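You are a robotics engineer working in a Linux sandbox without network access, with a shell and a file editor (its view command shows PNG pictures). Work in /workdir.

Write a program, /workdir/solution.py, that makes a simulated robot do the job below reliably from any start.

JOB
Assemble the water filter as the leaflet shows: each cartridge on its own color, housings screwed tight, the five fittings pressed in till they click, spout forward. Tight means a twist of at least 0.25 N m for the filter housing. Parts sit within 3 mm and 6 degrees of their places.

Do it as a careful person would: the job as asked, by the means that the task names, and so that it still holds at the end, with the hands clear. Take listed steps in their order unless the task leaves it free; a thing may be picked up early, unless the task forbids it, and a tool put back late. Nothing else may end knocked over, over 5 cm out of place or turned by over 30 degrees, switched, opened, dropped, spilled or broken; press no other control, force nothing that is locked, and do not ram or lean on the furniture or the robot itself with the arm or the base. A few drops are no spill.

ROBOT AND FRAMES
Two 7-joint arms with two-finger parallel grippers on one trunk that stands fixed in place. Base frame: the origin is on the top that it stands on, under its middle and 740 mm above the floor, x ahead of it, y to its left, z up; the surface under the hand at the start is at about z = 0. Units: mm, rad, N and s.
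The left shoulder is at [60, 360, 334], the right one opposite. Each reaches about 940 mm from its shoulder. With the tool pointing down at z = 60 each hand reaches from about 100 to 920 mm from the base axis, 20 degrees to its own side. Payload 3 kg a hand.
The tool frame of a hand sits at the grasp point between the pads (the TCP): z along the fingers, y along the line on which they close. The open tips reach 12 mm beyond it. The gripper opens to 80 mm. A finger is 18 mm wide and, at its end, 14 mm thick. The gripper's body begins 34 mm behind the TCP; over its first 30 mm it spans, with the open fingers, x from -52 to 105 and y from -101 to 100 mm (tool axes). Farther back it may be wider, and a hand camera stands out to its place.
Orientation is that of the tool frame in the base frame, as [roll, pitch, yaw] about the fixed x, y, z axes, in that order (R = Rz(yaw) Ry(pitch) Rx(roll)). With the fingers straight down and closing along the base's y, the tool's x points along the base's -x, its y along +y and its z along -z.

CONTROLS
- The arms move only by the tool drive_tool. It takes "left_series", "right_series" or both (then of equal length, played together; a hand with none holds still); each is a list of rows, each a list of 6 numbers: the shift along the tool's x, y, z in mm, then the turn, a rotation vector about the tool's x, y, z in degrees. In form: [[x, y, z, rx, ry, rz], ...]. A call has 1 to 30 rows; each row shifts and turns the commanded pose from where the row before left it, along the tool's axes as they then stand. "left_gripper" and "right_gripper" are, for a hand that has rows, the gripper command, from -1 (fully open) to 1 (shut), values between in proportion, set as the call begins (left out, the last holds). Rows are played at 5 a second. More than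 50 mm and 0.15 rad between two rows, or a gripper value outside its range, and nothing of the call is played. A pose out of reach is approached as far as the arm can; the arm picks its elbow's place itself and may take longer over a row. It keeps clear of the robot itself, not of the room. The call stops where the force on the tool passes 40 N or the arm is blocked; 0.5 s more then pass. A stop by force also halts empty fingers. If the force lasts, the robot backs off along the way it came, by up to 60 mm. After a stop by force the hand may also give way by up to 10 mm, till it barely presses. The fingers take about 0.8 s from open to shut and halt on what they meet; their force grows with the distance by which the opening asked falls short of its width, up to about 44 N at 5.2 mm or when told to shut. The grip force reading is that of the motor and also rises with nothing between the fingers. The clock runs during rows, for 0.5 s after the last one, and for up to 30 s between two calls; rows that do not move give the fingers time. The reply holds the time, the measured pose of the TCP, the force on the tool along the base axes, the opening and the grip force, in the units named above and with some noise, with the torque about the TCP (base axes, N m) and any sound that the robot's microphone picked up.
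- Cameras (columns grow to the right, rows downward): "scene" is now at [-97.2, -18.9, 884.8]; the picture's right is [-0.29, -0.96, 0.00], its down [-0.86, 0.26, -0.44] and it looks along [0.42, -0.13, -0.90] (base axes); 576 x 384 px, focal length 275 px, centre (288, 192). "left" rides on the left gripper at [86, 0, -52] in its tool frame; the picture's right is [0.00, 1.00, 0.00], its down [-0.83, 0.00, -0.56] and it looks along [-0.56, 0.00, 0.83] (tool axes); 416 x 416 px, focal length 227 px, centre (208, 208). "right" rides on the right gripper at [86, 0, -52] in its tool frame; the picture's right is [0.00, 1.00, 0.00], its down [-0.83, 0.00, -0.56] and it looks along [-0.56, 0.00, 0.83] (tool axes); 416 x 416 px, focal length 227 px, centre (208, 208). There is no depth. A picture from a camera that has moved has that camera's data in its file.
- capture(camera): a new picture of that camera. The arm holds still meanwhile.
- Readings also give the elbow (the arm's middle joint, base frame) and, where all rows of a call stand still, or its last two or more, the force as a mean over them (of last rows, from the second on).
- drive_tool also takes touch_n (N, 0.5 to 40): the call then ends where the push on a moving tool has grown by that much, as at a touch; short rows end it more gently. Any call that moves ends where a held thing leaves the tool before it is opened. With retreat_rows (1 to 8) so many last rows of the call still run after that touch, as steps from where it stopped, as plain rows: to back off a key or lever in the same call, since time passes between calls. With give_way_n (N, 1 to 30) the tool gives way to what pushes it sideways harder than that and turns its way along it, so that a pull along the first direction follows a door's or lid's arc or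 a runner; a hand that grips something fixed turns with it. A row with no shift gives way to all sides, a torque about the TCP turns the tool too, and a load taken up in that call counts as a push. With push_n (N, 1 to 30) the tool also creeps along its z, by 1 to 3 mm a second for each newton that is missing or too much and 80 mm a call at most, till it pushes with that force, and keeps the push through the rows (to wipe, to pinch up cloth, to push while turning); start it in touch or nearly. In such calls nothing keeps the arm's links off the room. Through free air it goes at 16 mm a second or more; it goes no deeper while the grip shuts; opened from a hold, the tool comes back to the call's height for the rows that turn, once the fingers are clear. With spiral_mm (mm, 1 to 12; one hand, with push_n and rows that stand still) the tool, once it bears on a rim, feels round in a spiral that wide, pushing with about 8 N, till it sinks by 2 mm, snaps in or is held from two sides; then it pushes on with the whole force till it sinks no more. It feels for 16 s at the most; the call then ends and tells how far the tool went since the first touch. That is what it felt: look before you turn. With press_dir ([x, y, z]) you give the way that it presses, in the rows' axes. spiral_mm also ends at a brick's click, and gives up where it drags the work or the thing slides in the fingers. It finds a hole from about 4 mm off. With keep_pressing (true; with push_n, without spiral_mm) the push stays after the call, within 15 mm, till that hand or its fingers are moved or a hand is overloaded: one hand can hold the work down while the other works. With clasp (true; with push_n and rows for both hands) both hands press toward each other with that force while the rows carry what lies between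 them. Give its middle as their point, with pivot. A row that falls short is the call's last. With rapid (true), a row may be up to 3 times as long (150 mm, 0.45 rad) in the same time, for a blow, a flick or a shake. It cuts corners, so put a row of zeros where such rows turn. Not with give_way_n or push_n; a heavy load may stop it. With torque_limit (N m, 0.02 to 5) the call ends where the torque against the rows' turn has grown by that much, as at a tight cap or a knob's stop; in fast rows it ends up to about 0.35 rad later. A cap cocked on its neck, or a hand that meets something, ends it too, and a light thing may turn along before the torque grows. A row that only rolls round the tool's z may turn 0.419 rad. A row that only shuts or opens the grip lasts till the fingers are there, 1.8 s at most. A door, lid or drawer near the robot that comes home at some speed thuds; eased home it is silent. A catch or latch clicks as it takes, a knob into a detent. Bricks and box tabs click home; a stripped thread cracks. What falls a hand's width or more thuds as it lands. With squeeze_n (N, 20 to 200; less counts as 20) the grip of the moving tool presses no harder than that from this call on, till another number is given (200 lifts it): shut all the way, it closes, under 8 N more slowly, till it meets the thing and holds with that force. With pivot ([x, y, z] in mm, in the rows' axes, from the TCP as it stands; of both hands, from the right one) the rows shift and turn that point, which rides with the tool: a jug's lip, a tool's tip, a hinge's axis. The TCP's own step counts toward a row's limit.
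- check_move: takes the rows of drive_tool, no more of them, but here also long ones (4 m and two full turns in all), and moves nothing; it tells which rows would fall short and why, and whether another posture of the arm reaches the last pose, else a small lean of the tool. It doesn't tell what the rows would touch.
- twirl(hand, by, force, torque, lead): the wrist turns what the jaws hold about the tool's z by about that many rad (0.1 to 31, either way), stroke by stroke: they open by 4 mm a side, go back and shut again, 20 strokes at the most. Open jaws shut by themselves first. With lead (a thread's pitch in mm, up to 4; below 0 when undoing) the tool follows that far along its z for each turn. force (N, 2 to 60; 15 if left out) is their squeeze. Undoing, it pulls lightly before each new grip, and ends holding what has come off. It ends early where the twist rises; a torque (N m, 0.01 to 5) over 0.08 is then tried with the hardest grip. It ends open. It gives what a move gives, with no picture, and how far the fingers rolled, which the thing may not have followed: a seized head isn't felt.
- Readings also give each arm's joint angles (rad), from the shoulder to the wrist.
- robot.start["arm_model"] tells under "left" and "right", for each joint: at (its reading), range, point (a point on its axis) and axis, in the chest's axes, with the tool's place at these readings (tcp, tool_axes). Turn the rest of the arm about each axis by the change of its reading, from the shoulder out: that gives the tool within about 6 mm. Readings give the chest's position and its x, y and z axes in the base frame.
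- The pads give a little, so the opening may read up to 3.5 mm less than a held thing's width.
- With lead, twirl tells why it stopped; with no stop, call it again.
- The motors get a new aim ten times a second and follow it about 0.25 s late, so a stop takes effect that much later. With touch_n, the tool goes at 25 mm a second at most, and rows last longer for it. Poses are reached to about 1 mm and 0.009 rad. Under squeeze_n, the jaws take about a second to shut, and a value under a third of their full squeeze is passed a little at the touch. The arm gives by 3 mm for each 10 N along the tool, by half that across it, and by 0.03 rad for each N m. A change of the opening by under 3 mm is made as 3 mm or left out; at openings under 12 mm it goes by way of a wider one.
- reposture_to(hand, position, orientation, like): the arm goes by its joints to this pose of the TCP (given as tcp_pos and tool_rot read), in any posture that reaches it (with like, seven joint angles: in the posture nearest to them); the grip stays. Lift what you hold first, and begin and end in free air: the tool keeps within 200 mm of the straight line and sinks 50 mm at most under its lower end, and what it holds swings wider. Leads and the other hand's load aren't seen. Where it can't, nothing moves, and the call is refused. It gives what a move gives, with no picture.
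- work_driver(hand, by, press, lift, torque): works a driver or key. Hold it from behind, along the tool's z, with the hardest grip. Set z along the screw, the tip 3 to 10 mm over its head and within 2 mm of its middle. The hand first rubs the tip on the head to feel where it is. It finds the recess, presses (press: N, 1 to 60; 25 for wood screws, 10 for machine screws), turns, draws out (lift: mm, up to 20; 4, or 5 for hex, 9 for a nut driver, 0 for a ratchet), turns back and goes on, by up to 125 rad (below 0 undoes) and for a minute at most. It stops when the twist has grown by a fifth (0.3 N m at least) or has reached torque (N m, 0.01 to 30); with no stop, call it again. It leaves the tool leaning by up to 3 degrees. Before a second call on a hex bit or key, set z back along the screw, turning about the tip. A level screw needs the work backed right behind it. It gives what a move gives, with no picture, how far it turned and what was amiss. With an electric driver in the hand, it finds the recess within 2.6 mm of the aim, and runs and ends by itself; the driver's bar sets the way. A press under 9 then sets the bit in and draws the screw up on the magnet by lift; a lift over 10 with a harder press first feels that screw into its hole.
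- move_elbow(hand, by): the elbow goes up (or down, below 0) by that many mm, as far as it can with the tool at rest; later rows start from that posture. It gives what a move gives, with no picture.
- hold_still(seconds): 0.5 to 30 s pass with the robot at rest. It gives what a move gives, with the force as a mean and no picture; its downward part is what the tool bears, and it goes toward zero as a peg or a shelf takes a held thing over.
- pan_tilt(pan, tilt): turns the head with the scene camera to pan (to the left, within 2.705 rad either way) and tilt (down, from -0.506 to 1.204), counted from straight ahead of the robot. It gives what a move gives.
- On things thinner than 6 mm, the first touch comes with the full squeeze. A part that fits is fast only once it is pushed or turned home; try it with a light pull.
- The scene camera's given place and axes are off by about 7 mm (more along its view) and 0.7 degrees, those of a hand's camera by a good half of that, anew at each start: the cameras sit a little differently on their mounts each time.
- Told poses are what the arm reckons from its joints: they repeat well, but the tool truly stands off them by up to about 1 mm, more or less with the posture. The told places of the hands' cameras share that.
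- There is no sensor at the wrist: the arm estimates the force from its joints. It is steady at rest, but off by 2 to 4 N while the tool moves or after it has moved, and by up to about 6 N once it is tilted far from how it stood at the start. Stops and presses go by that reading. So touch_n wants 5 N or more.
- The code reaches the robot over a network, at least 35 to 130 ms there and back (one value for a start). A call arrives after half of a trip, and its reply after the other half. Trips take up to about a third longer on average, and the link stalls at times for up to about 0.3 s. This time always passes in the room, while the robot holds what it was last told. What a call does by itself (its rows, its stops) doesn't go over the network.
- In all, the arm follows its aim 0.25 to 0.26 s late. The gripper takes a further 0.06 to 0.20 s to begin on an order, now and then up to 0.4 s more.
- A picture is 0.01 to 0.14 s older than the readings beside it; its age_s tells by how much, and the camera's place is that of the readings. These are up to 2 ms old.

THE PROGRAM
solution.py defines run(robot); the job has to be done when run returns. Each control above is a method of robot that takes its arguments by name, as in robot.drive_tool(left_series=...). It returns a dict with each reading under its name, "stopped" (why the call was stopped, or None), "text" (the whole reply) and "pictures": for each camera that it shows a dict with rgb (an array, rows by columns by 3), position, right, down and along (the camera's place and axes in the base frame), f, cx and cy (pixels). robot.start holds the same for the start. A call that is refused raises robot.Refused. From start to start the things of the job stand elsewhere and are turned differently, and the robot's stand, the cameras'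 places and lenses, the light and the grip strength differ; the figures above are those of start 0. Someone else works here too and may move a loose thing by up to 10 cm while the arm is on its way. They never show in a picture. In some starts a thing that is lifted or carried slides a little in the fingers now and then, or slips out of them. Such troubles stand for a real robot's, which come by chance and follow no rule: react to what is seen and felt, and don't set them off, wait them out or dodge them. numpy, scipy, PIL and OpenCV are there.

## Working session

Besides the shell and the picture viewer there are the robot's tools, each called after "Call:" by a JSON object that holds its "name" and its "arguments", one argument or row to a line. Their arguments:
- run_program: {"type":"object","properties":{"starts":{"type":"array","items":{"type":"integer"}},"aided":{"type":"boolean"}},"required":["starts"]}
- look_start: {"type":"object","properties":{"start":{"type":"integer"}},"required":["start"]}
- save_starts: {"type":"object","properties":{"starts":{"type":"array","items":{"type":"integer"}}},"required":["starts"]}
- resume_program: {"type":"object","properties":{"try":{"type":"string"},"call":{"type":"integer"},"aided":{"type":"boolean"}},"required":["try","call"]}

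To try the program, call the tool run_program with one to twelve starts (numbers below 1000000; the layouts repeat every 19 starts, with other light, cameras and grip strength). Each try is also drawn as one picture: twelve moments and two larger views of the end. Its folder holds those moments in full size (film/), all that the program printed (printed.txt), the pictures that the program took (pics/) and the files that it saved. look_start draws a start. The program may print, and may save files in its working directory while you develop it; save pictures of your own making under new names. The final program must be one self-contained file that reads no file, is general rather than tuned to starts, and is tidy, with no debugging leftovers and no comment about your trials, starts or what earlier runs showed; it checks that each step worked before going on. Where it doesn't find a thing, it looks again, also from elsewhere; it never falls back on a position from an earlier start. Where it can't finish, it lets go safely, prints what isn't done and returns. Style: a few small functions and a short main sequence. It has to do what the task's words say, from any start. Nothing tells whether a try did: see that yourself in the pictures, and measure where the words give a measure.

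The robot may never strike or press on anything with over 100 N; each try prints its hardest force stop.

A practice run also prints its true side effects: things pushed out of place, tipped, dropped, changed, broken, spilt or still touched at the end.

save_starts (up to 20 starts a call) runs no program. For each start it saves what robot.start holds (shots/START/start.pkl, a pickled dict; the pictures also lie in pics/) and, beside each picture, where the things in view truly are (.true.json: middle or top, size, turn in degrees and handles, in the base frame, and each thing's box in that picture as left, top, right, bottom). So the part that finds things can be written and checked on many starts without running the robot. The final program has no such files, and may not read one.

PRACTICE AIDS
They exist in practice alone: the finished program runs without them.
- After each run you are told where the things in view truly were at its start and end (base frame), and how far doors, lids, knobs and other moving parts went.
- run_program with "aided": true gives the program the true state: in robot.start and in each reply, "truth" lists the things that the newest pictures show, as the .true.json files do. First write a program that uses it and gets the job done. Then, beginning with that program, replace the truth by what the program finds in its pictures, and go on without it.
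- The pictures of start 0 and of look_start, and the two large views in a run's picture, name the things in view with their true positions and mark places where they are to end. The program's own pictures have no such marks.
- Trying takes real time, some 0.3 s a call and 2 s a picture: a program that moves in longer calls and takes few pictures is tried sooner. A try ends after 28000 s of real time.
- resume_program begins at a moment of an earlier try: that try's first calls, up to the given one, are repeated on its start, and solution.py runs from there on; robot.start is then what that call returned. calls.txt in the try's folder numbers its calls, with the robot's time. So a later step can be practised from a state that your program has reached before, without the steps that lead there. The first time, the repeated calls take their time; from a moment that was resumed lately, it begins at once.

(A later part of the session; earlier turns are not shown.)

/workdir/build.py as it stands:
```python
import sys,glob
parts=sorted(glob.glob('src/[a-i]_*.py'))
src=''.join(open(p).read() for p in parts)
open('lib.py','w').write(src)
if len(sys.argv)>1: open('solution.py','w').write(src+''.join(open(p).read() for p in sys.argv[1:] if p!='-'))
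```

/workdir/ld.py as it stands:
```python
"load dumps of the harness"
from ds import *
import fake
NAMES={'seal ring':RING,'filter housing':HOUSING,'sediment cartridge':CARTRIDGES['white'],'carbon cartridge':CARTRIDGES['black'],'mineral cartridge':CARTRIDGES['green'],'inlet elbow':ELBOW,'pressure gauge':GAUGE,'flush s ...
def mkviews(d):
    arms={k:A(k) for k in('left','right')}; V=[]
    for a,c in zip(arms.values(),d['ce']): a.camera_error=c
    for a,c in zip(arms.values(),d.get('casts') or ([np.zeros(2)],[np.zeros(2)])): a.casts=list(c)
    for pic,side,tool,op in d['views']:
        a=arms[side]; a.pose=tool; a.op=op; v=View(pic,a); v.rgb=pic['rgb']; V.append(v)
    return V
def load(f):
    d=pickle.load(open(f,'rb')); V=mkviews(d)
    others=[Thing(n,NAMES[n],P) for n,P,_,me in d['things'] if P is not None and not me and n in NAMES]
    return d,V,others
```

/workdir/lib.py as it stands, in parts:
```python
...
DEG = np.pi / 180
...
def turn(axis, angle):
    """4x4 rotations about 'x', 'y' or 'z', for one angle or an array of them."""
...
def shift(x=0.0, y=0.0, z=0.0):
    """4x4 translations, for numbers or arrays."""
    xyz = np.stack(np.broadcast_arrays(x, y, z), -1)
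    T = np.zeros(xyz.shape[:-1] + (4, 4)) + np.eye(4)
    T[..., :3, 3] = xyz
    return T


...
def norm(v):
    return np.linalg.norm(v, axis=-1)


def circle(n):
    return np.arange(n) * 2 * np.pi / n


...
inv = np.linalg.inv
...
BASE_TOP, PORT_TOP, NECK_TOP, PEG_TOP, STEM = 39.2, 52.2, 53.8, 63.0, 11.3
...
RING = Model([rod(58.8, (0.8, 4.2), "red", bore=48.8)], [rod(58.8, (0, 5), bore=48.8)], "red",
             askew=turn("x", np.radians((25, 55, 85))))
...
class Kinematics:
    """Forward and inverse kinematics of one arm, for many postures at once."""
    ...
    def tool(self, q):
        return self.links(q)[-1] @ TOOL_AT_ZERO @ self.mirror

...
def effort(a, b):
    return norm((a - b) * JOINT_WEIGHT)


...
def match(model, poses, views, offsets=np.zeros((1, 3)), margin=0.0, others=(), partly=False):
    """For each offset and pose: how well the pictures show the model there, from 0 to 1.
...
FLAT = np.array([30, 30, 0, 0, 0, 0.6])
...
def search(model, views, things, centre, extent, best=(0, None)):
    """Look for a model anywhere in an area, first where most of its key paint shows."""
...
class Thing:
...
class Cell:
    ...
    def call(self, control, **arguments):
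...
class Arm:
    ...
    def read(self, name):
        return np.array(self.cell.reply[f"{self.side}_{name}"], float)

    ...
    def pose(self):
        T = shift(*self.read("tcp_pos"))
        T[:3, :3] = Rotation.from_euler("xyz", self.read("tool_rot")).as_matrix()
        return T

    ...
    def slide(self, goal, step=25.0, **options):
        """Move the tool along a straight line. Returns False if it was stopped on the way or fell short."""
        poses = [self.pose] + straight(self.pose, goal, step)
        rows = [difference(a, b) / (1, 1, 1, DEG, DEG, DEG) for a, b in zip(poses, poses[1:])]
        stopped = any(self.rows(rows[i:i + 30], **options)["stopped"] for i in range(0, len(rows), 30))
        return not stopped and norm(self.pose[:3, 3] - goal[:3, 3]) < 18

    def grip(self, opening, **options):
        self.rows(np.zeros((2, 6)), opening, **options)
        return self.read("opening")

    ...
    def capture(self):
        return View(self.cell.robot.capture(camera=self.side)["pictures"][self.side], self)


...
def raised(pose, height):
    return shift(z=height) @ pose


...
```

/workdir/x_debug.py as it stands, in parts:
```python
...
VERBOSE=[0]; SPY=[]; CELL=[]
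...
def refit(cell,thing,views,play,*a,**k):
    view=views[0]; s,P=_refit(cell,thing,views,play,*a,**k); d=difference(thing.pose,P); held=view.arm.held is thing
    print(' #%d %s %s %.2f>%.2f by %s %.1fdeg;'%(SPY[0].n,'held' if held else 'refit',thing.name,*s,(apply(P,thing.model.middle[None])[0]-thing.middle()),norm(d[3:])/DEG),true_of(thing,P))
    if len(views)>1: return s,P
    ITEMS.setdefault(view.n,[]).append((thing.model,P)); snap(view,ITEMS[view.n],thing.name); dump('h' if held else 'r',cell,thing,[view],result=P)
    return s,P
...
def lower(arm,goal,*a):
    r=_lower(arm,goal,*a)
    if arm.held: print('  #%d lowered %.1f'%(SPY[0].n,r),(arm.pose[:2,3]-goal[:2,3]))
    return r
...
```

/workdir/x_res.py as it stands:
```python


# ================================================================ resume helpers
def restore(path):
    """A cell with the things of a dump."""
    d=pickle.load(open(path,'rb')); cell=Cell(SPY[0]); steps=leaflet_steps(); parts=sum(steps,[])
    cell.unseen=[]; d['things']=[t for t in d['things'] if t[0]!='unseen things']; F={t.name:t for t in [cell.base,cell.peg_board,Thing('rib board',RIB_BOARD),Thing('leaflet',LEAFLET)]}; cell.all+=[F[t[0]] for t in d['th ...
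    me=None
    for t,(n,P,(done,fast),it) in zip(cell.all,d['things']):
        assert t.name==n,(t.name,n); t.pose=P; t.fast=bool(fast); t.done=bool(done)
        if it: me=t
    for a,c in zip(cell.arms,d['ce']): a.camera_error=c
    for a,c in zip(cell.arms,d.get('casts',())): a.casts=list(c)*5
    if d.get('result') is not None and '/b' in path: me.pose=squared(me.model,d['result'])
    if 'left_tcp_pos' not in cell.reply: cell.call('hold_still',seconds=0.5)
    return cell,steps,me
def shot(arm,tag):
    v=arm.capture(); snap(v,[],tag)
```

```bash
cd /workdir && cat > x_e1.py <<'EOF'
def _run(robot):
    import os
    a71 = 'start71' in os.getcwd()
    cell,steps,part=restore('/workdir/runs/031_start71/r0556.pkl' if a71 else '/workdir/runs/031_start72/r0812.pkl')
    arm=cell.arms[1]; op=float(arm.read('opening')); T0=arm.pose
    def rd(tag):
        cell.call('hold_still',seconds=0.5); R=arm.pose[:3,:3]
        print(tag,'tcp',arm.pose[:3,3],'F',arm.read('ft_force'),'Ftool',arm.read('ft_force')@R,'T',arm.read('wrist_torque')*1000,'op',arm.read('opening'))
    def board():
        v=arm.capture(); (b,a),P=refit(cell,cell.peg_board,[v],FLAT,(5,3,1.5,1)); 
        print('   truth',[(t['name'],t['centre'],t['tilt'],t['yaw']) for t in SPY[0].truth if t['name'] in (part.name,'gray peg board')])
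    print('tool',T0[:3,:3].round(2)*100)
    rd('open'); board()
    arm.grip(0); rd('shut'); board()
    for k in range(4):
        arm.slide(raised(arm.pose,4),2); rd('up%d'%(4*k+4))
    board()
    lower(arm,raised(T0,0),16); rd('down'); arm.grip(op); rd('open'); board()
    arm.grip(0); rd('shut'); board()
    for k in range(4):
        arm.slide(raised(arm.pose,4),2); rd('up%d'%(4*k+4))
    board()
    lower(arm,raised(T0,0),16); arm.grip(op)
EOF
python3 build.py x_debug.py x_res.py x_e1.py; grep -n "restore\|'/b'" x_res.py | head -3
```

```text
4:def restore(path):
14:    if d.get('result') is not None and '/b' in path: me.pose=squared(me.model,d['result'])
```

Call:
{"name": "resume_program", "arguments": {
  "try": "031_start71",
  "call": 559,
  "aided": true
}}

```text
start 71: the program ran to its end; ended at 1273 s after 37 calls; force stops 0; side effects: none; picture: runs/032_start71/film.png
truly, at the start (base frame, mm): seal ring middle [256.0, 456.0, 21.0], turned -95.0 degrees; sediment cartridge middle [488.0, 276.0, 49.0], turned 7.0 degrees; seal ring middle [248.0, 367.0, 21.0], turned -95.0 degrees; carbon cartridge middle [495.0, 127.0, 39.0], turned -38.0 degrees; seal ring middle [240.0, 277.0, 21.0], turned -95.0 degrees; mineral cartridge middle [340.0, 489.0, 49.0], turned 110.0 degrees; filter housing middle [433.0, 0.0, 29.0], turned 173.0 degrees; filter housing middle [435.0, -192.0, 39.0], turned -4.0 degrees; filter housing middle [404.0, -310.0, 39.0], turned 15.0 degrees; inlet elbow middle [186.0, -160.0, 19.0], turned 118.0 degrees; pressure gauge middle [166.0, -241.0, 18.0], turned 117.0 degrees; flush stopper middle [252.0, -430.0, 9.0], turned -10.0 degrees; tap knob middle [580.0, -324.0, 16.0], turned -161.0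 degrees; filter spout middle [294.0, -330.0, 74.0], turned -88.0 degrees; water filter leaflet middle [645.0, 50.0, 133.0], turned -90.0 degrees; gray peg board middle [351.0, -242.0, 13.0], turned -88.0 degrees
truly, at the end (base frame, mm): sediment cartridge middle [335.0, 138.0, 78.0], turned -9.0 degrees; carbon cartridge middle [336.0, 51.0, 78.0], turned -77.0 degrees; mineral cartridge middle [336.0, -35.0, 78.0], turned 54.0 degrees; filter housing middle [336.0, 138.0, 96.0], turned -37.0 degrees; filter housing middle [336.0, -34.0, 96.0], turned 172.0 degrees; filter housing middle [336.0, 52.0, 96.0], turned -81.0 degrees; inlet elbow middle [313.0, -175.0, 35.0], turned 94.0 degrees; pressure gauge middle [166.0, -241.0, 18.0], turned 117.0 degrees; flush stopper middle [252.0, -430.0, 9.0], turned -10.0 degrees; filter spout middle [294.0, -328.0, 74.0], turned -88.0 degrees; gray peg board middle [351.0, -240.0, 13.0], turned -88.0 degrees; filter base middle [306.0, 51.0, 32.0], turned -90.0 degrees; water filter leaflet middle [645.0, 50.0, 133.0], turned -90.0 degrees
END t1273 real 55 cpu 2 setbacks 0   #36 t1272 drive r [ 318.2 -173.7   56.1] F [ 0. -1.  2.] op 33.4 stopped in row 6: touch
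```

Call:
{"name": "resume_program", "arguments": {
  "try": "031_start72",
  "call": 815,
  "aided": true
}}

```text
start 72: the program ran to its end; ended at 1723 s after 37 calls; force stops 0; side effects: none; picture: runs/033_start72/film.png
truly, at the start (base frame, mm): seal ring middle [217.0, 305.0, 21.0], turned -92.0 degrees; sediment cartridge middle [309.0, 349.0, 49.0], turned -36.0 degrees; seal ring middle [214.0, 215.0, 21.0], turned -92.0 degrees; carbon cartridge middle [503.0, -185.0, 39.0], turned -62.0 degrees; seal ring middle [212.0, 125.0, 21.0], turned -92.0 degrees; mineral cartridge middle [446.0, 155.0, 49.0], turned -82.0 degrees; filter housing middle [492.0, -251.0, 35.0], turned 146.0 degrees; filter housing middle [397.0, -414.0, 39.0], turned 136.0 degrees; filter housing middle [473.0, -512.0, 39.0], turned 142.0 degrees; inlet elbow middle [287.0, -566.0, 12.0], turned -130.0 degrees; pressure gauge middle [293.0, -371.0, 28.0], turned -120.0 degrees; tap knob middle [309.0, -276.0, 26.0], turned 134.0 degrees; filter spout middle [294.0, -490.0, 74.0], turned -90.0 degrees; water filter leaflet middle [645.0, -100.0, 133.0], turned -90.0 degrees; gray peg board middle [355.0, -405.0, 13.0], turned -90.0 degrees; filter base middle [305.0, -100.0, 32.0], turned -90.0 degrees
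truly, at the end (base frame, mm): seal ring middle [335.0, -188.0, 41.0], turned 96.0 degrees; sediment cartridge middle [335.0, -15.0, 78.0], turned -96.0 degrees; carbon cartridge middle [335.0, -102.0, 78.0], turned 176.0 degrees; mineral cartridge middle [335.0, -188.0, 78.0], turned 30.0 degrees; filter housing middle [334.0, -188.0, 96.0], turned 105.0 degrees; filter housing middle [335.0, -16.0, 96.0], turned -160.0 degrees; filter housing middle [335.0, -102.0, 96.0], turned -53.0 degrees; pressure gauge middle [261.0, -49.0, 59.0], turned 12.0 degrees; flush stopper middle [261.0, -105.0, 57.0], turned -158.0 degrees; tap knob middle [301.0, -256.0, 18.0], turned -161.0 degrees; filter spout middle [295.0, -268.0, 40.0], turned -90.0 degrees; gray peg board middle [346.0, -401.0, 13.0], turned -90.0 degrees; filter base middle [305.0, -101.0, 32.0], turned -90.0 degrees; water filter leaflet middle [645.0, -100.0, 133.0], turned -90.0 degrees
END t1723 real 48 cpu 2 setbacks 0    truth [('filter spout', [295.0, -268.0, 40.0], 84, -90.0), ('gray peg board', [346.0, -401.0, 13.0], 0, -90.0)]
```

```bash
cd /workdir; cut -c1-230 runs/032_start71/out.txt; echo; cut -c1-230 runs/033_start72/out.txt
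```

```text
tool [[-85.  -6. -53.]
 [ -5. 100.  -3.]
 [ 53.   0. -85.]]
open tcp [ 317.5 -174.2   44.5] F [-0.2  0.   1.6] Ftool [ 1.   0.  -1.3] T [-130. -160.  150.] op 44.6
 #2 refit peg board 0.04>0.26 by [1.6 3.2 0. ] 0.2deg; at [ 353. -240.   13.] lean 0 hd 2 err [ 2.2  1.9 -0.2] tilt 0 yaw 2
   truth [('inlet elbow', [313.0, -177.0, 35.0], 0, 92.0), ('gray peg board', [351.0, -242.0, 13.0], 0, -88.0)]
shut tcp [ 317.5 -174.5   44.4] F [-0.5 -0.8  1.6] Ftool [ 1.3 -0.8 -1.1] T [-140. -180.  190.] op 33.6
 #5 refit peg board 0.03>0.29 by [1.7 5.2 0. ] 0.1deg; at [ 353. -238.   13.] lean 0 hd 2 err [ 2.3  3.  -0.2] tilt 0 yaw 2
   truth [('inlet elbow', [314.0, -175.0, 35.0], 2, 93.0), ('gray peg board', [351.0, -241.0, 13.0], 0, -88.0)]
up4 tcp [ 317.2 -174.4   48.6] F [-0.7  0.1  1.3] Ftool [ 1.3  0.1 -0.7] T [-10. -20. -50.] op 33.6
up8 tcp [ 317.2 -174.6   51.8] F [-0.7  0.6  1. ] Ftool [ 1.1  0.6 -0.5] T [ -80. -110.   30.] op 33.6
up12 tcp [ 317.3 -174.5   56.8] F [-0.6  0.5  0.2] Ftool [0.6 0.5 0.1] T [-100.  -80.   90.] op 33.6
up16 tcp [ 316.9 -174.5   59.9] F [-0.2  0.3  0.5] Ftool [ 0.4  0.3 -0.3] T [-110.  -30.  100.] op 33.6
 #14 refit peg board 0.04>0.30 by [1.7 5.1 0. ] 0.0deg; at [ 353. -238.   13.] lean 0 hd 2 err [ 2.3  2.9 -0.2] tilt 0 yaw 2
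   truth [('inlet elbow', [313.0, -175.0, 51.0], 2, 93.0), ('gray peg board', [351.0, -241.0, 13.0], 0, -88.0)]
  #17 t1255 drive r [ 317.4 -174.8   44.5] F [-1. -0.  1.] op 33.5 stopped in row 12: touch
down tcp [ 317.4 -174.8   44.5] F [-0.8 -0.7  1. ] Ftool [ 1.2 -0.6 -0.4] T [-60.  30.  90.] op 33.5
open tcp [ 317.5 -174.7   44.5] F [-0.6 -0.8  0.7] Ftool [ 0.9 -0.8 -0.3] T [-40.  30.  80.] op 44.5
 #21 refit peg board 0.04>0.21 by [2.  2.4 0. ] 0.3deg; at [ 354. -241.   13.] lean 0 hd 2 err [ 2.6  0.2 -0.2] tilt 0 yaw 2
   truth [('inlet elbow', [313.0, -175.0, 35.0], 0, 94.0), ('gray peg board', [351.0, -241.0, 13.0], 0, -88.0)]
shut tcp [ 317.5 -175.    44.5] F [-0.6 -0.7  1.1] Ftool [ 1.1 -0.7 -0.6] T [-40.  50.  90.] op 33.4
 #24 refit peg board 0.04>0.21 by [2.  2.3 0. ] 0.3deg; at [ 354. -241.   13.] lean 0 hd 2 err [ 2.6 -1.  -0.2] tilt 0 yaw 2
   truth [('inlet elbow', [313.0, -175.0, 35.0], 0, 94.0), ('gray peg board', [351.0, -240.0, 13.0], 0, -88.0)]
up4 tcp [ 317.6 -174.6   48.3] F [-0.3 -0.6 -0.3] Ftool [ 0.1 -0.6  0.4] T [-40.  80.  30.] op 33.4
up8 tcp [ 317.4 -174.8   52.5] F [-0.1 -0.7  0.1] Ftool [ 0.2 -0.7 -0. ] T [ 20.  60. 110.] op 33.4
up12 tcp [ 317.4 -174.8   56.2] F [ 0.1 -0.6  0.3] Ftool [ 0.1 -0.6 -0.3] T [100.  10.  10.] op 33.4
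up16 tcp [ 317.7 -174.8   60.7] F [-0.1 -0.7  0.7] Ftool [ 0.5 -0.7 -0.5] T [ 20. -50. -50.] op 33.4
 #33 refit peg board 0.04>0.29 by [1.8 5.4 0. ] 0.0deg; at [ 353. -238.   13.] lean 0 hd 2 err [ 2.4  2.2 -0.2] tilt 0 yaw 2
   truth [('inlet elbow', [313.0, -175.0, 51.0], 0, 94.0), ('gray peg board', [351.0, -240.0, 13.0], 0, -88.0)]
  #36 t1272 drive r [ 318.2 -173.7   56.1] F [ 0. -1.  2.] op 33.4 stopped in row 6: touch
END t1273 real 55 cpu 2

tool [[-25.  80. -55.]
 [ 38.  60.  70.]
 [ 89.  -4. -45.]]
open tcp [ 316.6 -331.7   95.4] F [ 2.7  3.9 -0.5] Ftool [0.4 4.5 1.5] T [-350.  370.  520.] op 18.8
 #2 refit peg board 0.03>0.36 by [-4.2 -1.6  0. ] 0.6deg; at [ 351. -407.   13.] lean 0 hd 1 err [ 1.  -2.6 -0.2] tilt 0 yaw 0
   truth [('filter spout', [299.0, -308.0, 74.0], 3, -146.0), ('gray peg board', [350.0, -404.0, 13.0], 0, -90.0)]
shut tcp [ 316.9 -331.5   95.4] F [ 5.3  4.1 -0.8] Ftool [-0.5  6.7  0.4] T [-180.  140.  320.] op 8.2
 #5 refit peg board 0.01>0.35 by [-4.3 -1.6  0. ] 0.6deg; at [ 351. -407.   13.] lean 0 hd 1 err [ 0.9 -2.6 -0.2] tilt 0 yaw 0
   truth [('filter spout', [300.0, -308.0, 74.0], 3, -145.0), ('gray peg board', [350.0, -404.0, 13.0], 0, -90.0)]
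up4 tcp [ 315.9 -331.2   98. ] F [ 3.5  4.9 -9.6] Ftool [-7.6  6.   5.8] T [160. 530. 480.] op 8.2
up8 tcp [ 316.6 -330.6  101.9] F [  4.4   3.4 -11.6] Ftool [-10.2   5.9   5.2] T [130. 460. 500.] op 8.2
up12 tcp [ 316.3 -330.8  105.9] F [  4.2   4.3 -11.7] Ftool [-9.9  6.2  6. ] T [210. 530. 500.] op 8.2
up16 tcp [ 316.3 -330.6  109.5] F [  4.2   3.6 -11.9] Ftool [-10.4   5.8   5.6] T [400. 520. 410.] op 8.2
 #14 refit peg board 0.04>0.08 by [-1.2  7.1  0. ] 2.2deg; at [ 354. -398.   13.] lean 0 hd 2 err [ 7.   2.1 -8.2] tilt 3 yaw 0
   truth [('filter spout', [299.0, -306.0, 90.0], 1, -145.0), ('gray peg board', [347.0, -400.0, 21.0], 3, -90.0)]
  #17 t1703 drive r [ 317.4 -331.7  107. ] F [ 4.  3. -1.] op 8.2 stopped in row 6: touch
down tcp [ 317.4 -331.7  107. ] F [ 3.7  3.3 -1.1] Ftool [-0.6  5.   0.8] T [-210.  500.  680.] op 8.2
open tcp [ 317.4 -331.7  107. ] F [ 3.4  3.3 -1.2] Ftool [-0.6  4.8  1. ] T [-220.  510.  670.] op 18.3
 #21 refit peg board 0.04>0.14 by [1.4 2.4 0. ] 0.4deg; at [ 357. -403.   13.] lean 0 hd 0 err [10.6 -1.6 -0.2] tilt 0 yaw 0
   truth [('filter spout', [295.0, -268.0, 40.0], 84, -90.0), ('gray peg board', [346.0, -401.0, 13.0], 0, -90.0)]
shut tcp [ 317.4 -331.7  106.9] F [ 3.4  3.3 -1.3] Ftool [-0.7  4.8  1. ] T [-200.  520.  670.] op 0.0
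 #24 refit peg board 0.04>0.14 by [1.4 2.5 0. ] 0.4deg; at [ 357. -403.   13.] lean 0 hd 0 err [10.6 -1.5 -0.2] tilt 0 yaw 0
   truth [('filter spout', [295.0, -268.0, 40.0], 84, -90.0), ('gray peg board', [346.0, -401.0, 13.0], 0, -90.0)]
up4 tcp [ 316.7 -331.7  111.5] F [ 3.   3.3 -2.4] Ftool [-1.6  4.5  1.8] T [ 90. 270. 530.] op 0.0
up8 tcp [ 316.7 -331.7  114.8] F [ 2.7  3.3 -3. ] Ftool [-2.   4.3  2.2] T [-150.  510.  360.] op 0.0
up12 tcp [ 316.7 -331.6  119. ] F [ 2.9  4.  -3.4] Ftool [-2.1  4.9  2.8] T [-120.  470.  450.] op 0.0
up16 tcp [ 316.7 -331.4  123. ] F [ 2.3  4.  -3.6] Ftool [-2.2  4.4  3.2] T [-160.  410.  390.] op 0.0
 #33 refit peg board 0.05>0.15 by [1.5 2.5 0. ] 0.4deg; at [ 357. -402.   13.] lean 0 hd 0 err [10.7 -1.5 -0.2] tilt 0 yaw 0
   truth [('filter spout', [295.0, -268.0, 40.0], 84, -90.0), ('gray peg board', [346.0, -401.0, 13.0], 0, -90.0)]
END t1723 real 48 cpu 2
```

```bash
cd /workdir && cat > x_e1.py <<'EOF'
def _run(robot):
    import os
    a71 = 'start71' in os.getcwd(); VERBOSE[0]=1
    cell,steps,part=restore('/workdir/runs/031_start71/r0556.pkl' if a71 else '/workdir/runs/031_start72/r0812.pkl')
    arm=cell.arms[1]; op=float(arm.read('opening')); T0=arm.pose
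    def rd(tag):
        arm.capture(); print(tag,'F',arm.read('ft_force'),[(t['name'][-5:],t['centre'],t['tilt'],t['yaw']) for t in SPY[0].truth if t['name'] in (part.name,'gray peg board')])
    arm.grip(0); rd('shut')
    start=arm.pose; stem=shift(*part.pose[:3,3])@shift(z=STEM/2); top=start[2,3]+STEM+3
    for k in range(5):
        ok=arm.slide(raised(start,STEM+3),1.5,touch_n=6); rd('pulled %s'%ok)
        if ok: break
        here=arm.pose
        for a in circle(4):
            arm.slide(stem@turn('z',a)@turn('x',2*DEG)@turn('z',-a)@inv(stem)@here); rd('  rock %.0f'%(a/DEG))
        arm.slide(here); rd('  back')
    arm.slide(raised(start,25),5); rd('up')
EOF
python3 build.py x_debug.py x_res.py x_e1.py
```

```text
(no output)
```

Call:
{"name": "resume_program", "arguments": {
  "try": "031_start72",
  "call": 815,
  "aided": true
}}

```text
start 72: the program ran to its end; ended at 1698 s after 18 calls; force stops 0; side effects: wf spout is still touched; picture: runs/034_start72/film.png
truly, at the start (base frame, mm): seal ring middle [217.0, 305.0, 21.0], turned -92.0 degrees; sediment cartridge middle [309.0, 349.0, 49.0], turned -36.0 degrees; seal ring middle [214.0, 215.0, 21.0], turned -92.0 degrees; carbon cartridge middle [503.0, -185.0, 39.0], turned -62.0 degrees; seal ring middle [212.0, 125.0, 21.0], turned -92.0 degrees; mineral cartridge middle [446.0, 155.0, 49.0], turned -82.0 degrees; filter housing middle [492.0, -251.0, 35.0], turned 146.0 degrees; filter housing middle [397.0, -414.0, 39.0], turned 136.0 degrees; filter housing middle [473.0, -512.0, 39.0], turned 142.0 degrees; inlet elbow middle [287.0, -566.0, 12.0], turned -130.0 degrees; pressure gauge middle [293.0, -371.0, 28.0], turned -120.0 degrees; tap knob middle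 [309.0, -276.0, 26.0], turned 134.0 degrees; filter spout middle [294.0, -490.0, 74.0], turned -90.0 degrees; water filter leaflet middle [645.0, -100.0, 133.0], turned -90.0 degrees; gray peg board middle [355.0, -405.0, 13.0], turned -90.0 degrees; filter base middle [305.0, -100.0, 32.0], turned -90.0 degrees
truly, at the end (base frame, mm): seal ring middle [335.0, -188.0, 41.0], turned 96.0 degrees; sediment cartridge middle [335.0, -15.0, 78.0], turned -96.0 degrees; carbon cartridge middle [335.0, -102.0, 78.0], turned 176.0 degrees; mineral cartridge middle [335.0, -188.0, 78.0], turned 30.0 degrees; filter housing middle [334.0, -188.0, 96.0], turned 105.0 degrees; filter housing middle [335.0, -16.0, 96.0], turned -160.0 degrees; filter housing middle [335.0, -102.0, 96.0], turned -53.0 degrees; pressure gauge middle [261.0, -49.0, 59.0], turned 12.0 degrees; flush stopper middle [261.0, -105.0, 57.0], turned -158.0 degrees; tap knob middle [301.0, -275.0, 26.0], turned 135.0 degrees; filter spout middle [300.0, -308.0, 99.0], turned -145.0 degrees; gray peg board middle [349.0, -403.0, 13.0], turned -89.0 degrees; filter base middle [305.0, -101.0, 32.0], turned -90.0 degrees; water filter leaflet middle [645.0, -100.0, 133.0], turned -90.0 degrees
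END t1698 real 22 cpu 1 setbacks 0 up F [ 3.3  4.4 -4.6] [('spout', [300.0, -308.0, 99.0], 3, -145.0), ('board', [349.0, -403.0, 13.0], 0, -89.0)]
```

```bash
cd /workdir && cut -c1-200 runs/034_start72/out.txt
```

```text
  #1 t1688 drive r [ 316.9 -331.5   95.3] F [ 6.  4. -1.] op 8.4 
shut F [ 5.5  4.  -1.2] [('spout', [300.0, -308.0, 74.0], 3, -145.0), ('board', [350.0, -404.0, 13.0], 0, -90.0)]
  #3 t1689 drive r [ 316.7 -331.3   95.4] F [ 3.  4. -2.] op 8.2 stopped in row 3: touch
pulled False F [ 3.2  3.8 -1.5] [('spout', [300.0, -308.0, 74.0], 3, -145.0), ('board', [350.0, -404.0, 13.0], 0, -89.0)]
  #5 t1691 drive r [ 317.  -333.5   95.4] F [ 4.  7. -1.] op 8.2 
  rock 0 F [ 4.2  6.8 -1.4] [('spout', [300.0, -309.0, 75.0], 1, -145.0), ('board', [350.0, -404.0, 13.0], 0, -89.0)]
  #7 t1692 drive r [ 319.  -331.5   95.2] F [ 5.  6. -2.] op 8.2 
  rock 90 F [ 5.3  6.  -1.7] [('spout', [301.0, -308.0, 75.0], 2, -145.0), ('board', [350.0, -404.0, 13.0], 0, -89.0)]
  #9 t1692 drive r [ 317.4 -330.8   95.7] F [ 6. -0. -2.] op 8.4 
  rock 180 F [ 5.8 -0.5 -2.4] [('spout', [300.0, -307.0, 74.0], 3, -146.0), ('board', [350.0, -404.0, 13.0], 0, -89.0)]
  #11 t1693 drive r [ 315.  -331.1   95.7] F [ 7.  1. -3.] op 8.2 
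  rock 270 F [ 7.3  0.6 -2.6] [('spout', [299.0, -307.0, 74.0], 3, -146.0), ('board', [350.0, -404.0, 13.0], 0, -89.0)]
  #13 t1694 drive r [ 316.  -330.9   95.4] F [ 6.  3. -1.] op 8.2 
  back F [ 6.1  2.8 -1.4] [('spout', [299.0, -307.0, 74.0], 2, -145.0), ('board', [349.0, -403.0, 13.0], 0, -89.0)]
  #15 t1697 drive r [ 315.7 -330.5  109.5] F [ 3.  3. -4.] op 8.2 
pulled True F [ 3.2  3.2 -4.2] [('spout', [298.0, -307.0, 88.0], 2, -145.0), ('board', [349.0, -403.0, 13.0], 0, -89.0)]
  #17 t1698 drive r [ 317.1 -331.8  119.9] F [ 3.  4. -5.] op 8.2 
up F [ 3.3  4.4 -4.6] [('spout', [300.0, -308.0, 99.0], 3, -145.0), ('board', [349.0, -403.0, 13.0], 0, -89.0)]
END t1698 real 22 cpu 1
```

```bash
cd /workdir && export OMP_NUM_THREADS=1 && cat > sc.py <<'EOF'
import glob,re,collections,numpy as np
T=collections.defaultdict(list); F=collections.defaultdict(list)
for f in sorted(glob.glob('runs/02[67]_start*/out.txt')+glob.glob('runs/031_start*/out.txt')):
    for l in open(f):
        m=re.match(r' #(\d+) see (.*?) ([\d.-]+) at \[(.*?)\] lean (\d+).*? err \[(.*?)\] tilt (\d+)(.*)',l)
        if m and '(' not in m[8]:
            e=np.linalg.norm(list(map(float,m[6].split()))); k=m[2].split()[-1] if 'cart' not in m[2] else m[2].split()[0]; s=float(m[3])
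            dl=abs(int(m[5])-int(m[7])); dl=min(dl,abs(180-int(m[5])-int(m[7]))) if k in('ring','sediment','carbon','mineral') else dl
            (T if e<7 and dl<25 else F)[k].append((s,f[5:16],m[1],round(e)))
for k in T:
    t=sorted(T[k]); print(k,len(t),'true low:',' '.join('%.2f'%x[0] for x in t[:10]),'| 10%%: %.2f median %.2f'%(t[len(t)//10][0],t[len(t)//2][0]))
    print('    false:',' '.join('%.2f(%s#%s,%d)'%(x[0],x[1][-2:],x[2],x[3]) for x in sorted(F[k],reverse=True) if x[0]>0.19))
EOF
python3 sc.py; cat > cr.py <<'EOF'
from lib import *
import glob,pickle
R=[]
for f in sorted(glob.glob('runs/031_start*/moves.pkl')):
    L=pickle.load(open(f,'rb'))
    for e in L:
        if e['held'] and e['got'] is not None:
            k=Kinematics(e['side']); p=k.tool(np.linspace(e['q'],e['got'],8))[:,:3,3]; by=dict(e['things'])['filter base'][1,3]
            R.append((effort(e['q'],e['got']),norm(np.diff(p,axis=0)).sum(),e['dt'],np.abs(p[:,1]-by).max(),p[:,0].min(),p[:,0].max(),p[:,2].mean()))
R=np.array(R); np.set_printoptions(precision=2,suppress=True,linewidth=150)
print(len(R)); 
for lo,hi in((0,.05),(.05,.15),(.15,.25),(.25,.35),(.35,.4),(.4,.6)):
    m=(R[:,0]>=lo)&(R[:,0]<hi); print(lo,hi,m.sum(),'len',np.median(R[m,1]).round(),'dt',np.percentile(R[m,2],(10,50,90)))
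for i,n in((1,'leg'),(3,'|y|'),(4,'xmin'),(5,'xmax'),(6,'z')): print(n,np.percentile(R[:,i],(0,1,5,25,50,75,90,95,99,100)).round())
EOF
python3 cr.py
```

```text
ring 255 true low: 0.34 0.38 0.40 0.42 0.42 0.42 0.43 0.44 0.45 0.45 | 10%: 0.51 median 0.63
    false: 
sediment 73 true low: 0.23 0.30 0.32 0.32 0.33 0.35 0.35 0.38 0.39 0.40 | 10%: 0.38 median 0.55
    false: 
carbon 67 true low: 0.46 0.54 0.58 0.58 0.59 0.59 0.60 0.60 0.60 0.63 | 10%: 0.60 median 0.77
    false: 
mineral 78 true low: 0.31 0.48 0.52 0.57 0.62 0.62 0.63 0.63 0.64 0.65 | 10%: 0.63 median 0.73
    false: 0.34(74#276,23)
housing 331 true low: 0.20 0.23 0.23 0.25 0.25 0.28 0.30 0.33 0.33 0.33 | 10%: 0.42 median 0.53
    false: 0.32(44#580,57) 0.28(79#346,13) 0.26(80#721,91) 0.26(80#656,91) 0.25(80#688,91) 0.25(80#625,91) 0.25(80#587,91) 0.25(80#582,91) 0.25(61#553,92)
elbow 179 true low: 0.38 0.39 0.40 0.41 0.41 0.41 0.42 0.42 0.42 0.43 | 10%: 0.48 median 0.58
    false: 0.37(46#698,49) 0.37(46#660,11) 0.34(46#583,11)
spout 92 true low: 0.40 0.42 0.43 0.47 0.54 0.55 0.55 0.55 0.55 0.56 | 10%: 0.56 median 0.64
    false: 
gauge 72 true low: 0.27 0.31 0.34 0.35 0.35 0.37 0.38 0.38 0.39 0.40 | 10%: 0.38 median 0.52
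    false: 0.50(42#776,29)
stopper 105 true low: 0.46 0.52 0.54 0.56 0.59 0.60 0.61 0.61 0.62 0.62 | 10%: 0.63 median 0.75
    false: 0.45(38#1070,13) 0.30(38#1128,12)
knob 77 true low: 0.30 0.32 0.37 0.37 0.40 0.40 0.41 0.41 0.44 0.45 | 10%: 0.41 median 0.55
    false: 0.70(42#764,324) 0.33(53#1067,15) 0.31(53#1203,5) 0.29(53#1169,16) 0.25(72#993,623) 0.22(72#1349,620) 0.22(72#1303,626) 0.22(72#1207,621) 0.22(72#1044,627) 0.21(72#1393,620) 0.21(72#1239,635) 0.20(72#1220,618) 0.20(72#1163,607) 0.20(47#964,250) 0.20(47#1234,259) 0.20(47#1218,251)
1505
0 0.05 6 len 19.0 dt [0.7  0.85 0.9 ]
0.05 0.15 40 len 40.0 dt [0.8  1.05 2.32]
0.15 0.25 80 len 92.0 dt [1.   1.25 3.51]
0.25 0.35 319 len 87.0 dt [1.1 1.3 2.5]
0.35 0.4 580 len 80.0 dt [1.2 1.4 2.2]
0.4 0.6 466 len 95.0 dt [1.2 1.4 2.1]
leg [  1.  12.  28.  56.  86. 119. 148. 174. 220. 293.]
|y| [  5.  15.  44. 127. 239. 349. 414. 461. 557. 599.]
xmin [108. 156. 223. 317. 399. 483. 555. 590. 657. 823.]
xmax [157. 204. 253. 353. 446. 528. 586. 617. 733. 851.]
z [ 59.  67.  83. 127. 162. 214. 256. 280. 333. 457.]
```

```bash
cd /workdir && export OMP_NUM_THREADS=1 && ls runs/031_start76/b0*.pkl | head -12 && cat > t76.py <<'EOF'
from ld import *
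import time
d,V,others=load('runs/031_start76/b0265.pkl')
things=[Thing(n,NAMES[n],P) for n,P,_,me in d['things'] if P is not None and n in NAMES and not (n=='seal ring' and P[0,3]>600)]
sn=lib.search_near
def spy(model,views,things,centre,best=(0,None)):
    t=time.time(); r=sn(model,views,things,centre,(0,None)); print(centre.round(),'%.2f'%r[0],'%.1fs'%(time.time()-t)); return best
lib.search_near=spy
lib.search(RING,V,things,np.array([390,-150]),(330,640))
import cv2
cv2.imwrite('v/m.png',np.vstack([np.hstack([v.rgb[::-1,::-1,::-1] for v in V[i:i+3]]) for i in (0,3)]))
EOF
python3 t76.py
```

```text
runs/031_start76/b0019.pkl
runs/031_start76/b0058.pkl
runs/031_start76/b0063.pkl
runs/031_start76/b0068.pkl
runs/031_start76/b0095.pkl
runs/031_start76/b0113.pkl
runs/031_start76/b0122.pkl
runs/031_start76/b0155.pkl
runs/031_start76/b0165.pkl
runs/031_start76/b0198.pkl
runs/031_start76/b0208.pkl
runs/031_start76/b0213.pkl
[ 714. -447.   10.] 0.39 0.7s
[ 720. -508.   10.] 0.19 0.7s
[ 720. -543.   10.] 0.10 0.7s
[ 688. -436.   10.] 0.30 0.7s
[194. 283.  10.] 0.73 0.6s
[ 720. -476.   10.] 0.40 0.7s
[186. 235.  10.] 0.73 0.8s
[ 720. -417.   10.] 0.39 0.9s
[213. 224.  10.] 0.49 0.8s
[224. 280.  10.] 0.83 0.6s
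[634. 489.  10.] 0.00 0.5s
[527. 484.  10.] 0.00 0.5s
```

View /workdir/v/m.png

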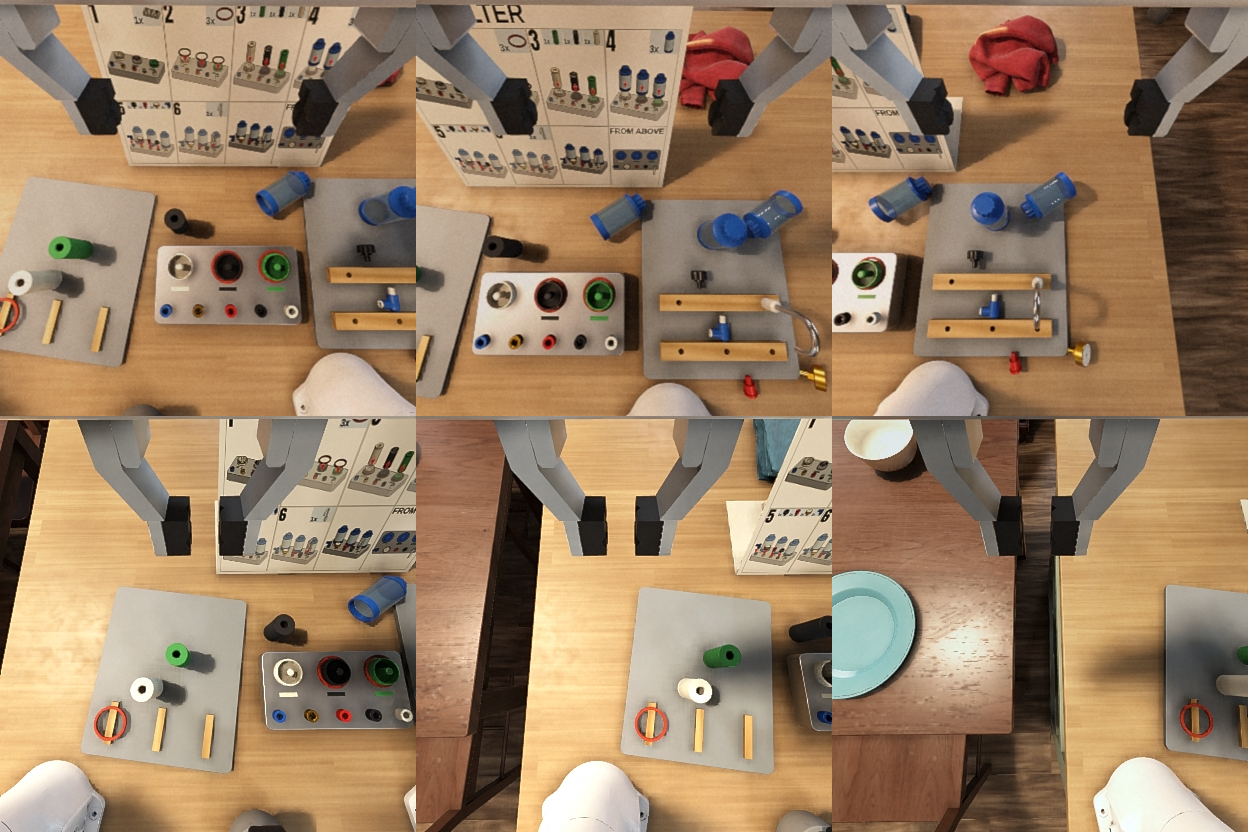

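```bash
cd /workdir; for s in 69 70 77; do echo "== $s"; grep -B6 'SETBACK \(the hand met\|it did not go\|it slipped\|the peg\|the tap\)' runs/031_start$s/out.txt | grep 'MOVE\|refit\|drive\|SETBACK\|see ' | cut -c1-170; done
```

```text
== 69
 #524 refit filter base 0.30>0.44 by [ 2.3  0.9 -0. ] 0.4deg; at [304. 151.  31.] lean 0 hd 1 err [-0.2  0.7 -0.5] tilt 0 yaw 0
 #524 see filter housing 0.75 at [336.  64.  96.] lean 0 err [0.7 0.3 0.1] tilt 0 
 #531 see inlet elbow 0.53 at [177. -52.  15.] lean 87 hd -16 err [ 0.2 -0.6  1. ] tilt 90 yaw 259 
#531 t1096 MOVE inlet elbow: right tilt -62 w32/6 cost 11.7,0.4,0.0 rise 44,44 -> None [ 540. -265.    8.] lean 87
 #541 refit inlet elbow 0.39>0.57 by [-1.8 -0.2  0. ] 0.0deg; at [175. -52.  15.] lean 87 hd -16 err [-1.6 -0.8  1. ] tilt 90 yaw 259
  #546 t1128 drive r [174.4 -44.5  52.6] F [ 0.  1. -2.] op 0.0 stopped in row 3: the held thing left the tool
  #546 SETBACK it slipped out of the fingers
 #613 refit filter base 0.46>0.54 by [-0.9 -0.6  0. ] 0.0deg; at [302. 149.  32.] lean 0 hd 0 err [-1.7 -1.1 -0.5] tilt 0 yaw 0
 #613 see pressure gauge 0.48 at [258. 200.  60.] lean 0 err [-2.1 -1.5  0.6] tilt 0 
 #628 see flush stopper 0.71 at [ 185. -286.   14.] lean 101 err [ 0.3 -0.7  0.6] tilt 99 
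#628 t1271 MOVE flush stopper: left tilt 90 w32/5 cost 4.0,5.6,0.6 rise 44,44 -> None [451. 511.  17.] lean 82
 #635 refit flush stopper 0.64>0.82 by [-0.8 -0.7  0. ] 0.0deg; at [ 184. -286.   14.] lean 101 err [-0.5 -1.4  0.6] tilt 99
  #637 SETBACK the hand met something on its way down
 #670 see tap knob 0.58 at [ 372. -259.   26.] lean 0 err [-0.1 -0.6 -0.4] tilt 0 
#670 t1361 MOVE tap knob: right tilt 32 w29/10 cost 0.3,0.0,0.0 rise 44,44 -> filter base [260.  94.  41.] lean 0
 #678 refit tap knob 0.00>0.00 by [0. 0. 0.] 0.0deg; at [ 372. -259.   26.] lean 0 err [-51.1   0.4  -0.4] tilt 94
  #678 SETBACK the tap knob is not where it was
  #901 t1750 drive l [445.9 492.8  29.4] F [ 0. -1.  1.] op 40.0 stopped in row 6: touch
 #914 see flush stopper 0.75 at [ 186. -285.   13.] lean 100 err [ 0.6 -0.1  0.5] tilt 99 
#914 t1772 MOVE flush stopper: left tilt 90 w32/5 cost 4.0,9.0,0.9 rise 44,44 -> None [340. 544.  17.] lean 82
 #921 refit flush stopper 0.46>0.82 by [-1.4 -1.   0. ] 0.0deg; at [ 184. -286.   13.] lean 100 err [-0.7 -1.1  0.5] tilt 99
  #923 SETBACK the hand met something on its way down
== 70
  #518 t1150 drive l [ 477.  -317.    27.1] F [-0. -0.  1.] op 33.4 stopped in row 7: touch
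 #529 see inlet elbow 0.57 at [ 470. -311.   19.] lean 90 hd -135 err [-0.9 -0.5 -0. ] tilt 90 yaw 136 
#529 t1167 MOVE inlet elbow: right tilt -45 w34/10 cost 0.4,0.0,2.4 rise 44,44 -> peg board [ 319. -341.   14.] lean 0
 #538 refit inlet elbow 0.04>0.70 by [ 4.9 -0.5  0. ] 0.0deg; at [ 475. -311.   19.] lean 90 hd -135 err [ 4.  -1.1 -0. ] tilt 90 yaw 136
 #554 refit peg board 0.15>0.17 by [-0.   2.2  0. ] 0.5deg; at [ 354. -255.   13.] lean 0 hd -1 err [-0.5  0.5 -0.2] tilt 0 yaw 0
  #554 SETBACK the peg board is not where it was
 #650 refit filter base 0.25>0.38 by [3.  0.5 0. ] 0.0deg; at [309.  47.  32.] lean 0 hd -2 err [ 3.8  0.6 -0.5] tilt 0 yaw -2
 #650 see pressure gauge 0.48 at [265. 100.  62.] lean 0 err [2.2 1.  3.1] tilt 0 
 #667 see flush stopper 0.76 at [ 150. -247.   10.] lean 82 err [-0.5 -0.3  0.5] tilt 83 
#667 t1423 MOVE flush stopper: left tilt 110 w18/10 cost 2.8,11.9,0.1 rise 92,44 -> None [461. 408.  17.] lean 82
 #676 refit flush stopper 0.82>0.86 by [ 0.5 -0.5  0. ] 0.0deg; at [ 150. -248.   10.] lean 82 err [ 0.  -0.8  0.5] tilt 83
  #678 SETBACK the hand met something on its way down
 #840 refit filter base 0.18>0.27 by [ 1.  -1.8  0. ] 1.1deg; at [307.  45.  32.] lean 0 hd -3 err [ 1.6 -1.5 -0.5] tilt 0 yaw -2
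 #840 see inlet elbow 0.67 at [268. 164.  63.] lean 0 hd 88 err [3.  0.8 0.6] tilt 0 yaw -1 
 #858 see flush stopper 0.78 at [ 149. -247.   10.] lean 82 err [-0.6 -0.4  0.5] tilt 83 
#858 t1796 MOVE flush stopper: left tilt -99 w35/6 cost 9.5,2.8,0.9 rise 44,44 -> None [459. 407.  17.] lean 82
 #866 refit flush stopper 0.59>0.74 by [0.7 0.5 0. ] 0.0deg; at [ 150. -247.   10.] lean 82 err [0.2 0.1 0.5] tilt 83
  #868 SETBACK the hand met something on its way down
 #902 see flush stopper 0.78 at [ 149. -247.   10.] lean 82 err [-0.6 -0.4  0.5] tilt 83 
#902 t1877 MOVE flush stopper: left tilt 110 w18/10 cost 2.8,14.6,0.1 rise 92,44 -> None [461. 407.  17.] lean 82
 #911 refit flush stopper 0.86>0.86 by [ 0.4 -0.5  0. ] 0.0deg; at [ 150. -248.   10.] lean 82 err [-0.3 -0.9  0.5] tilt 83
  #913 SETBACK the hand met something on its way down
 #948 see flush stopper 0.77 at [ 149. -247.   10.] lean 82 err [-0.6 -0.4  0.5] tilt 83 
#948 t1965 MOVE flush stopper: left tilt -111 w23/6 cost 10.8,1.4,0.9 rise 80,44 -> None [459. 410.  17.] lean 82
 #954 refit flush stopper 0.74>0.74 by [0. 0. 0.] 0.0deg; at [ 149. -247.   10.] lean 82 err [-0.6 -0.4  0.5] tilt 83
  #972 t2015 drive l [447.  397.5  42.1] F [ 2.  2. 15.] op 0.0 stopped in row 8: touch
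  #972 SETBACK it slipped out of the fingers
== 77
 #313 refit filter base 0.36>0.48 by [-0.3 -1.8  0. ] 0.4deg; at [302. 147.  32.] lean 0 hd -0 err [-2.6 -2.5 -0.5] tilt 0 yaw 0
 #313 see carbon cartridge 0.78 at [334. 147.  78.] lean 0 err [-1.5 -1.6 -0.4] tilt 0 
 #323 see mineral cartridge 0.64 at [342. 480.  49.] lean 0 err [-1.9  0.2 -0. ] tilt 0 
#323 t579 MOVE mineral cartridge: left tilt 30 w37/10 cost 0.3,0.2,0.2 rise 56,56 -> filter base [333.  63.  39.] lean 0
 #327 refit mineral cartridge 0.52>0.77 by [ 1.  -0.9  0. ] 0.0deg; at [343. 479.  49.] lean 0 err [-0.9 -0.7 -0. ] tilt 0
  #333 SETBACK it slipped out of the fingers
#583 t1138 MOVE filter housing: right tilt 0 w35/10 cost 0.0,0.0,0.0 rise 44,104 -> filter base [330.  58.  50.] lean 0
 #586 refit filter housing 0.35>0.46 by [-1.5 -0.3  0. ] 0.0deg; at [ 578. -249.   53.] lean 0 err [-3.  -2.7 -0.5] tilt 0
 #596 refit filter base 0.56>0.61 by [0.9 0.  0. ] 0.0deg; at [303. 144.  32.] lean 0 hd -1 err [-2.3 -2.7 -0.5] tilt 0 yaw -1
  #599 t1167 drive r [332.4  56.2 161.1] F [ 1. -1. -3.] op 33.8 stopped in row 3: touch
  #600 t1173 drive10 r [332.4  56.  161. ] F [-1.  1.  0.] op 33.8 the right went: [0.0, -0.2, -0.1] stopped in row 8: sank/held
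  #600 SETBACK it did not go in
 #668 refit filter base 0.23>0.33 by [-0.7 -3.5  0. ] 1.2deg; at [301. 142.  32.] lean 0 hd -3 err [-0.8 -2.4 -0.5] tilt 0 yaw -2
 #668 see filter housing 0.68 at [327.  55.  95.] lean 0 err [-1.3 -1.1 -1.2] tilt 0 
 #683 see inlet elbow 0.61 at [ 219. -293.   19.] lean 90 hd -16 err [-1.9 -1.8 -0. ] tilt 90 yaw 256 
#683 t1398 MOVE inlet elbow: right tilt 90 w34/10 cost 0.8,10.6,0.6 rise 44,44 -> None [ 530. -257.    9.] lean 90
 #694 refit inlet elbow 0.53>0.52 by [-0.1 -0.1  0. ] 0.0deg; at [ 219. -293.   19.] lean 90 hd -16 err [-2.  -1.9 -0. ] tilt 90 yaw 256
  #696 SETBACK the hand met something on its way down
  #878 t1744 drive22 r [254.6  88.3  67.7] F [ 1. -3. 22.] op 28.5 heard: snap
 #891 refit filter base 0.37>0.45 by [0.8 0.4 0. ] 0.1deg; at [301. 142.  32.] lean 0 hd -3 err [-1.2 -2.4 -0.5] tilt 0 yaw -2
 #891 see tap knob 0.73 at [254.  88.  55.] lean 0 err [-1.6 -2.1 -1.6] tilt 0 
 #906 see inlet elbow 0.55 at [ 219. -293.   19.] lean 90 hd -17 err [-1.7 -2.5 -0. ] tilt 90 yaw 256 
#906 t1794 MOVE inlet elbow: right tilt 90 w34/10 cost 0.8,12.5,0.6 rise 44,44 -> None [ 530. -257.    9.] lean 90
 #918 refit inlet elbow 0.50>0.52 by [-0.6  0.7  0. ] 0.0deg; at [ 219. -293.   19.] lean 90 hd -17 err [-2.2 -1.8 -0. ] tilt 90 yaw 256
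  #920 SETBACK the hand met something on its way down
#1017 t1988 MOVE inlet elbow: left tilt 60 w34/10 cost 0.5,1.0,0.0 rise 44,44 -> peg board [ 318. -239.   14.] lean 0
 #1021 refit inlet elbow 0.43>0.60 by [1.  1.2 0. ] 0.0deg; at [ 432. -175.   19.] lean 90 hd -88 err [ 1.2  1.3 -0. ] tilt 90 yaw 180
 #1032 refit peg board 0.30>0.34 by [-0.5 -1.1  0. ] 0.1deg; at [ 353. -157.   13.] lean 0 hd -0 err [-1.8 -1.7 -0.2] tilt 0 yaw 0
  #1035 t2019 drive l [ 321.  -230.1   57.2] F [0. 3. 4.] op 33.4 stopped in row 6: touch
  #1036 t2024 drive8 l [ 320.6 -228.2   56.3] F [1. 2. 2.] op 33.4 the left went: [-0.4, 1.9, -0.8] stopped in row 8: sank/held
  #1036 SETBACK it did not go in
```

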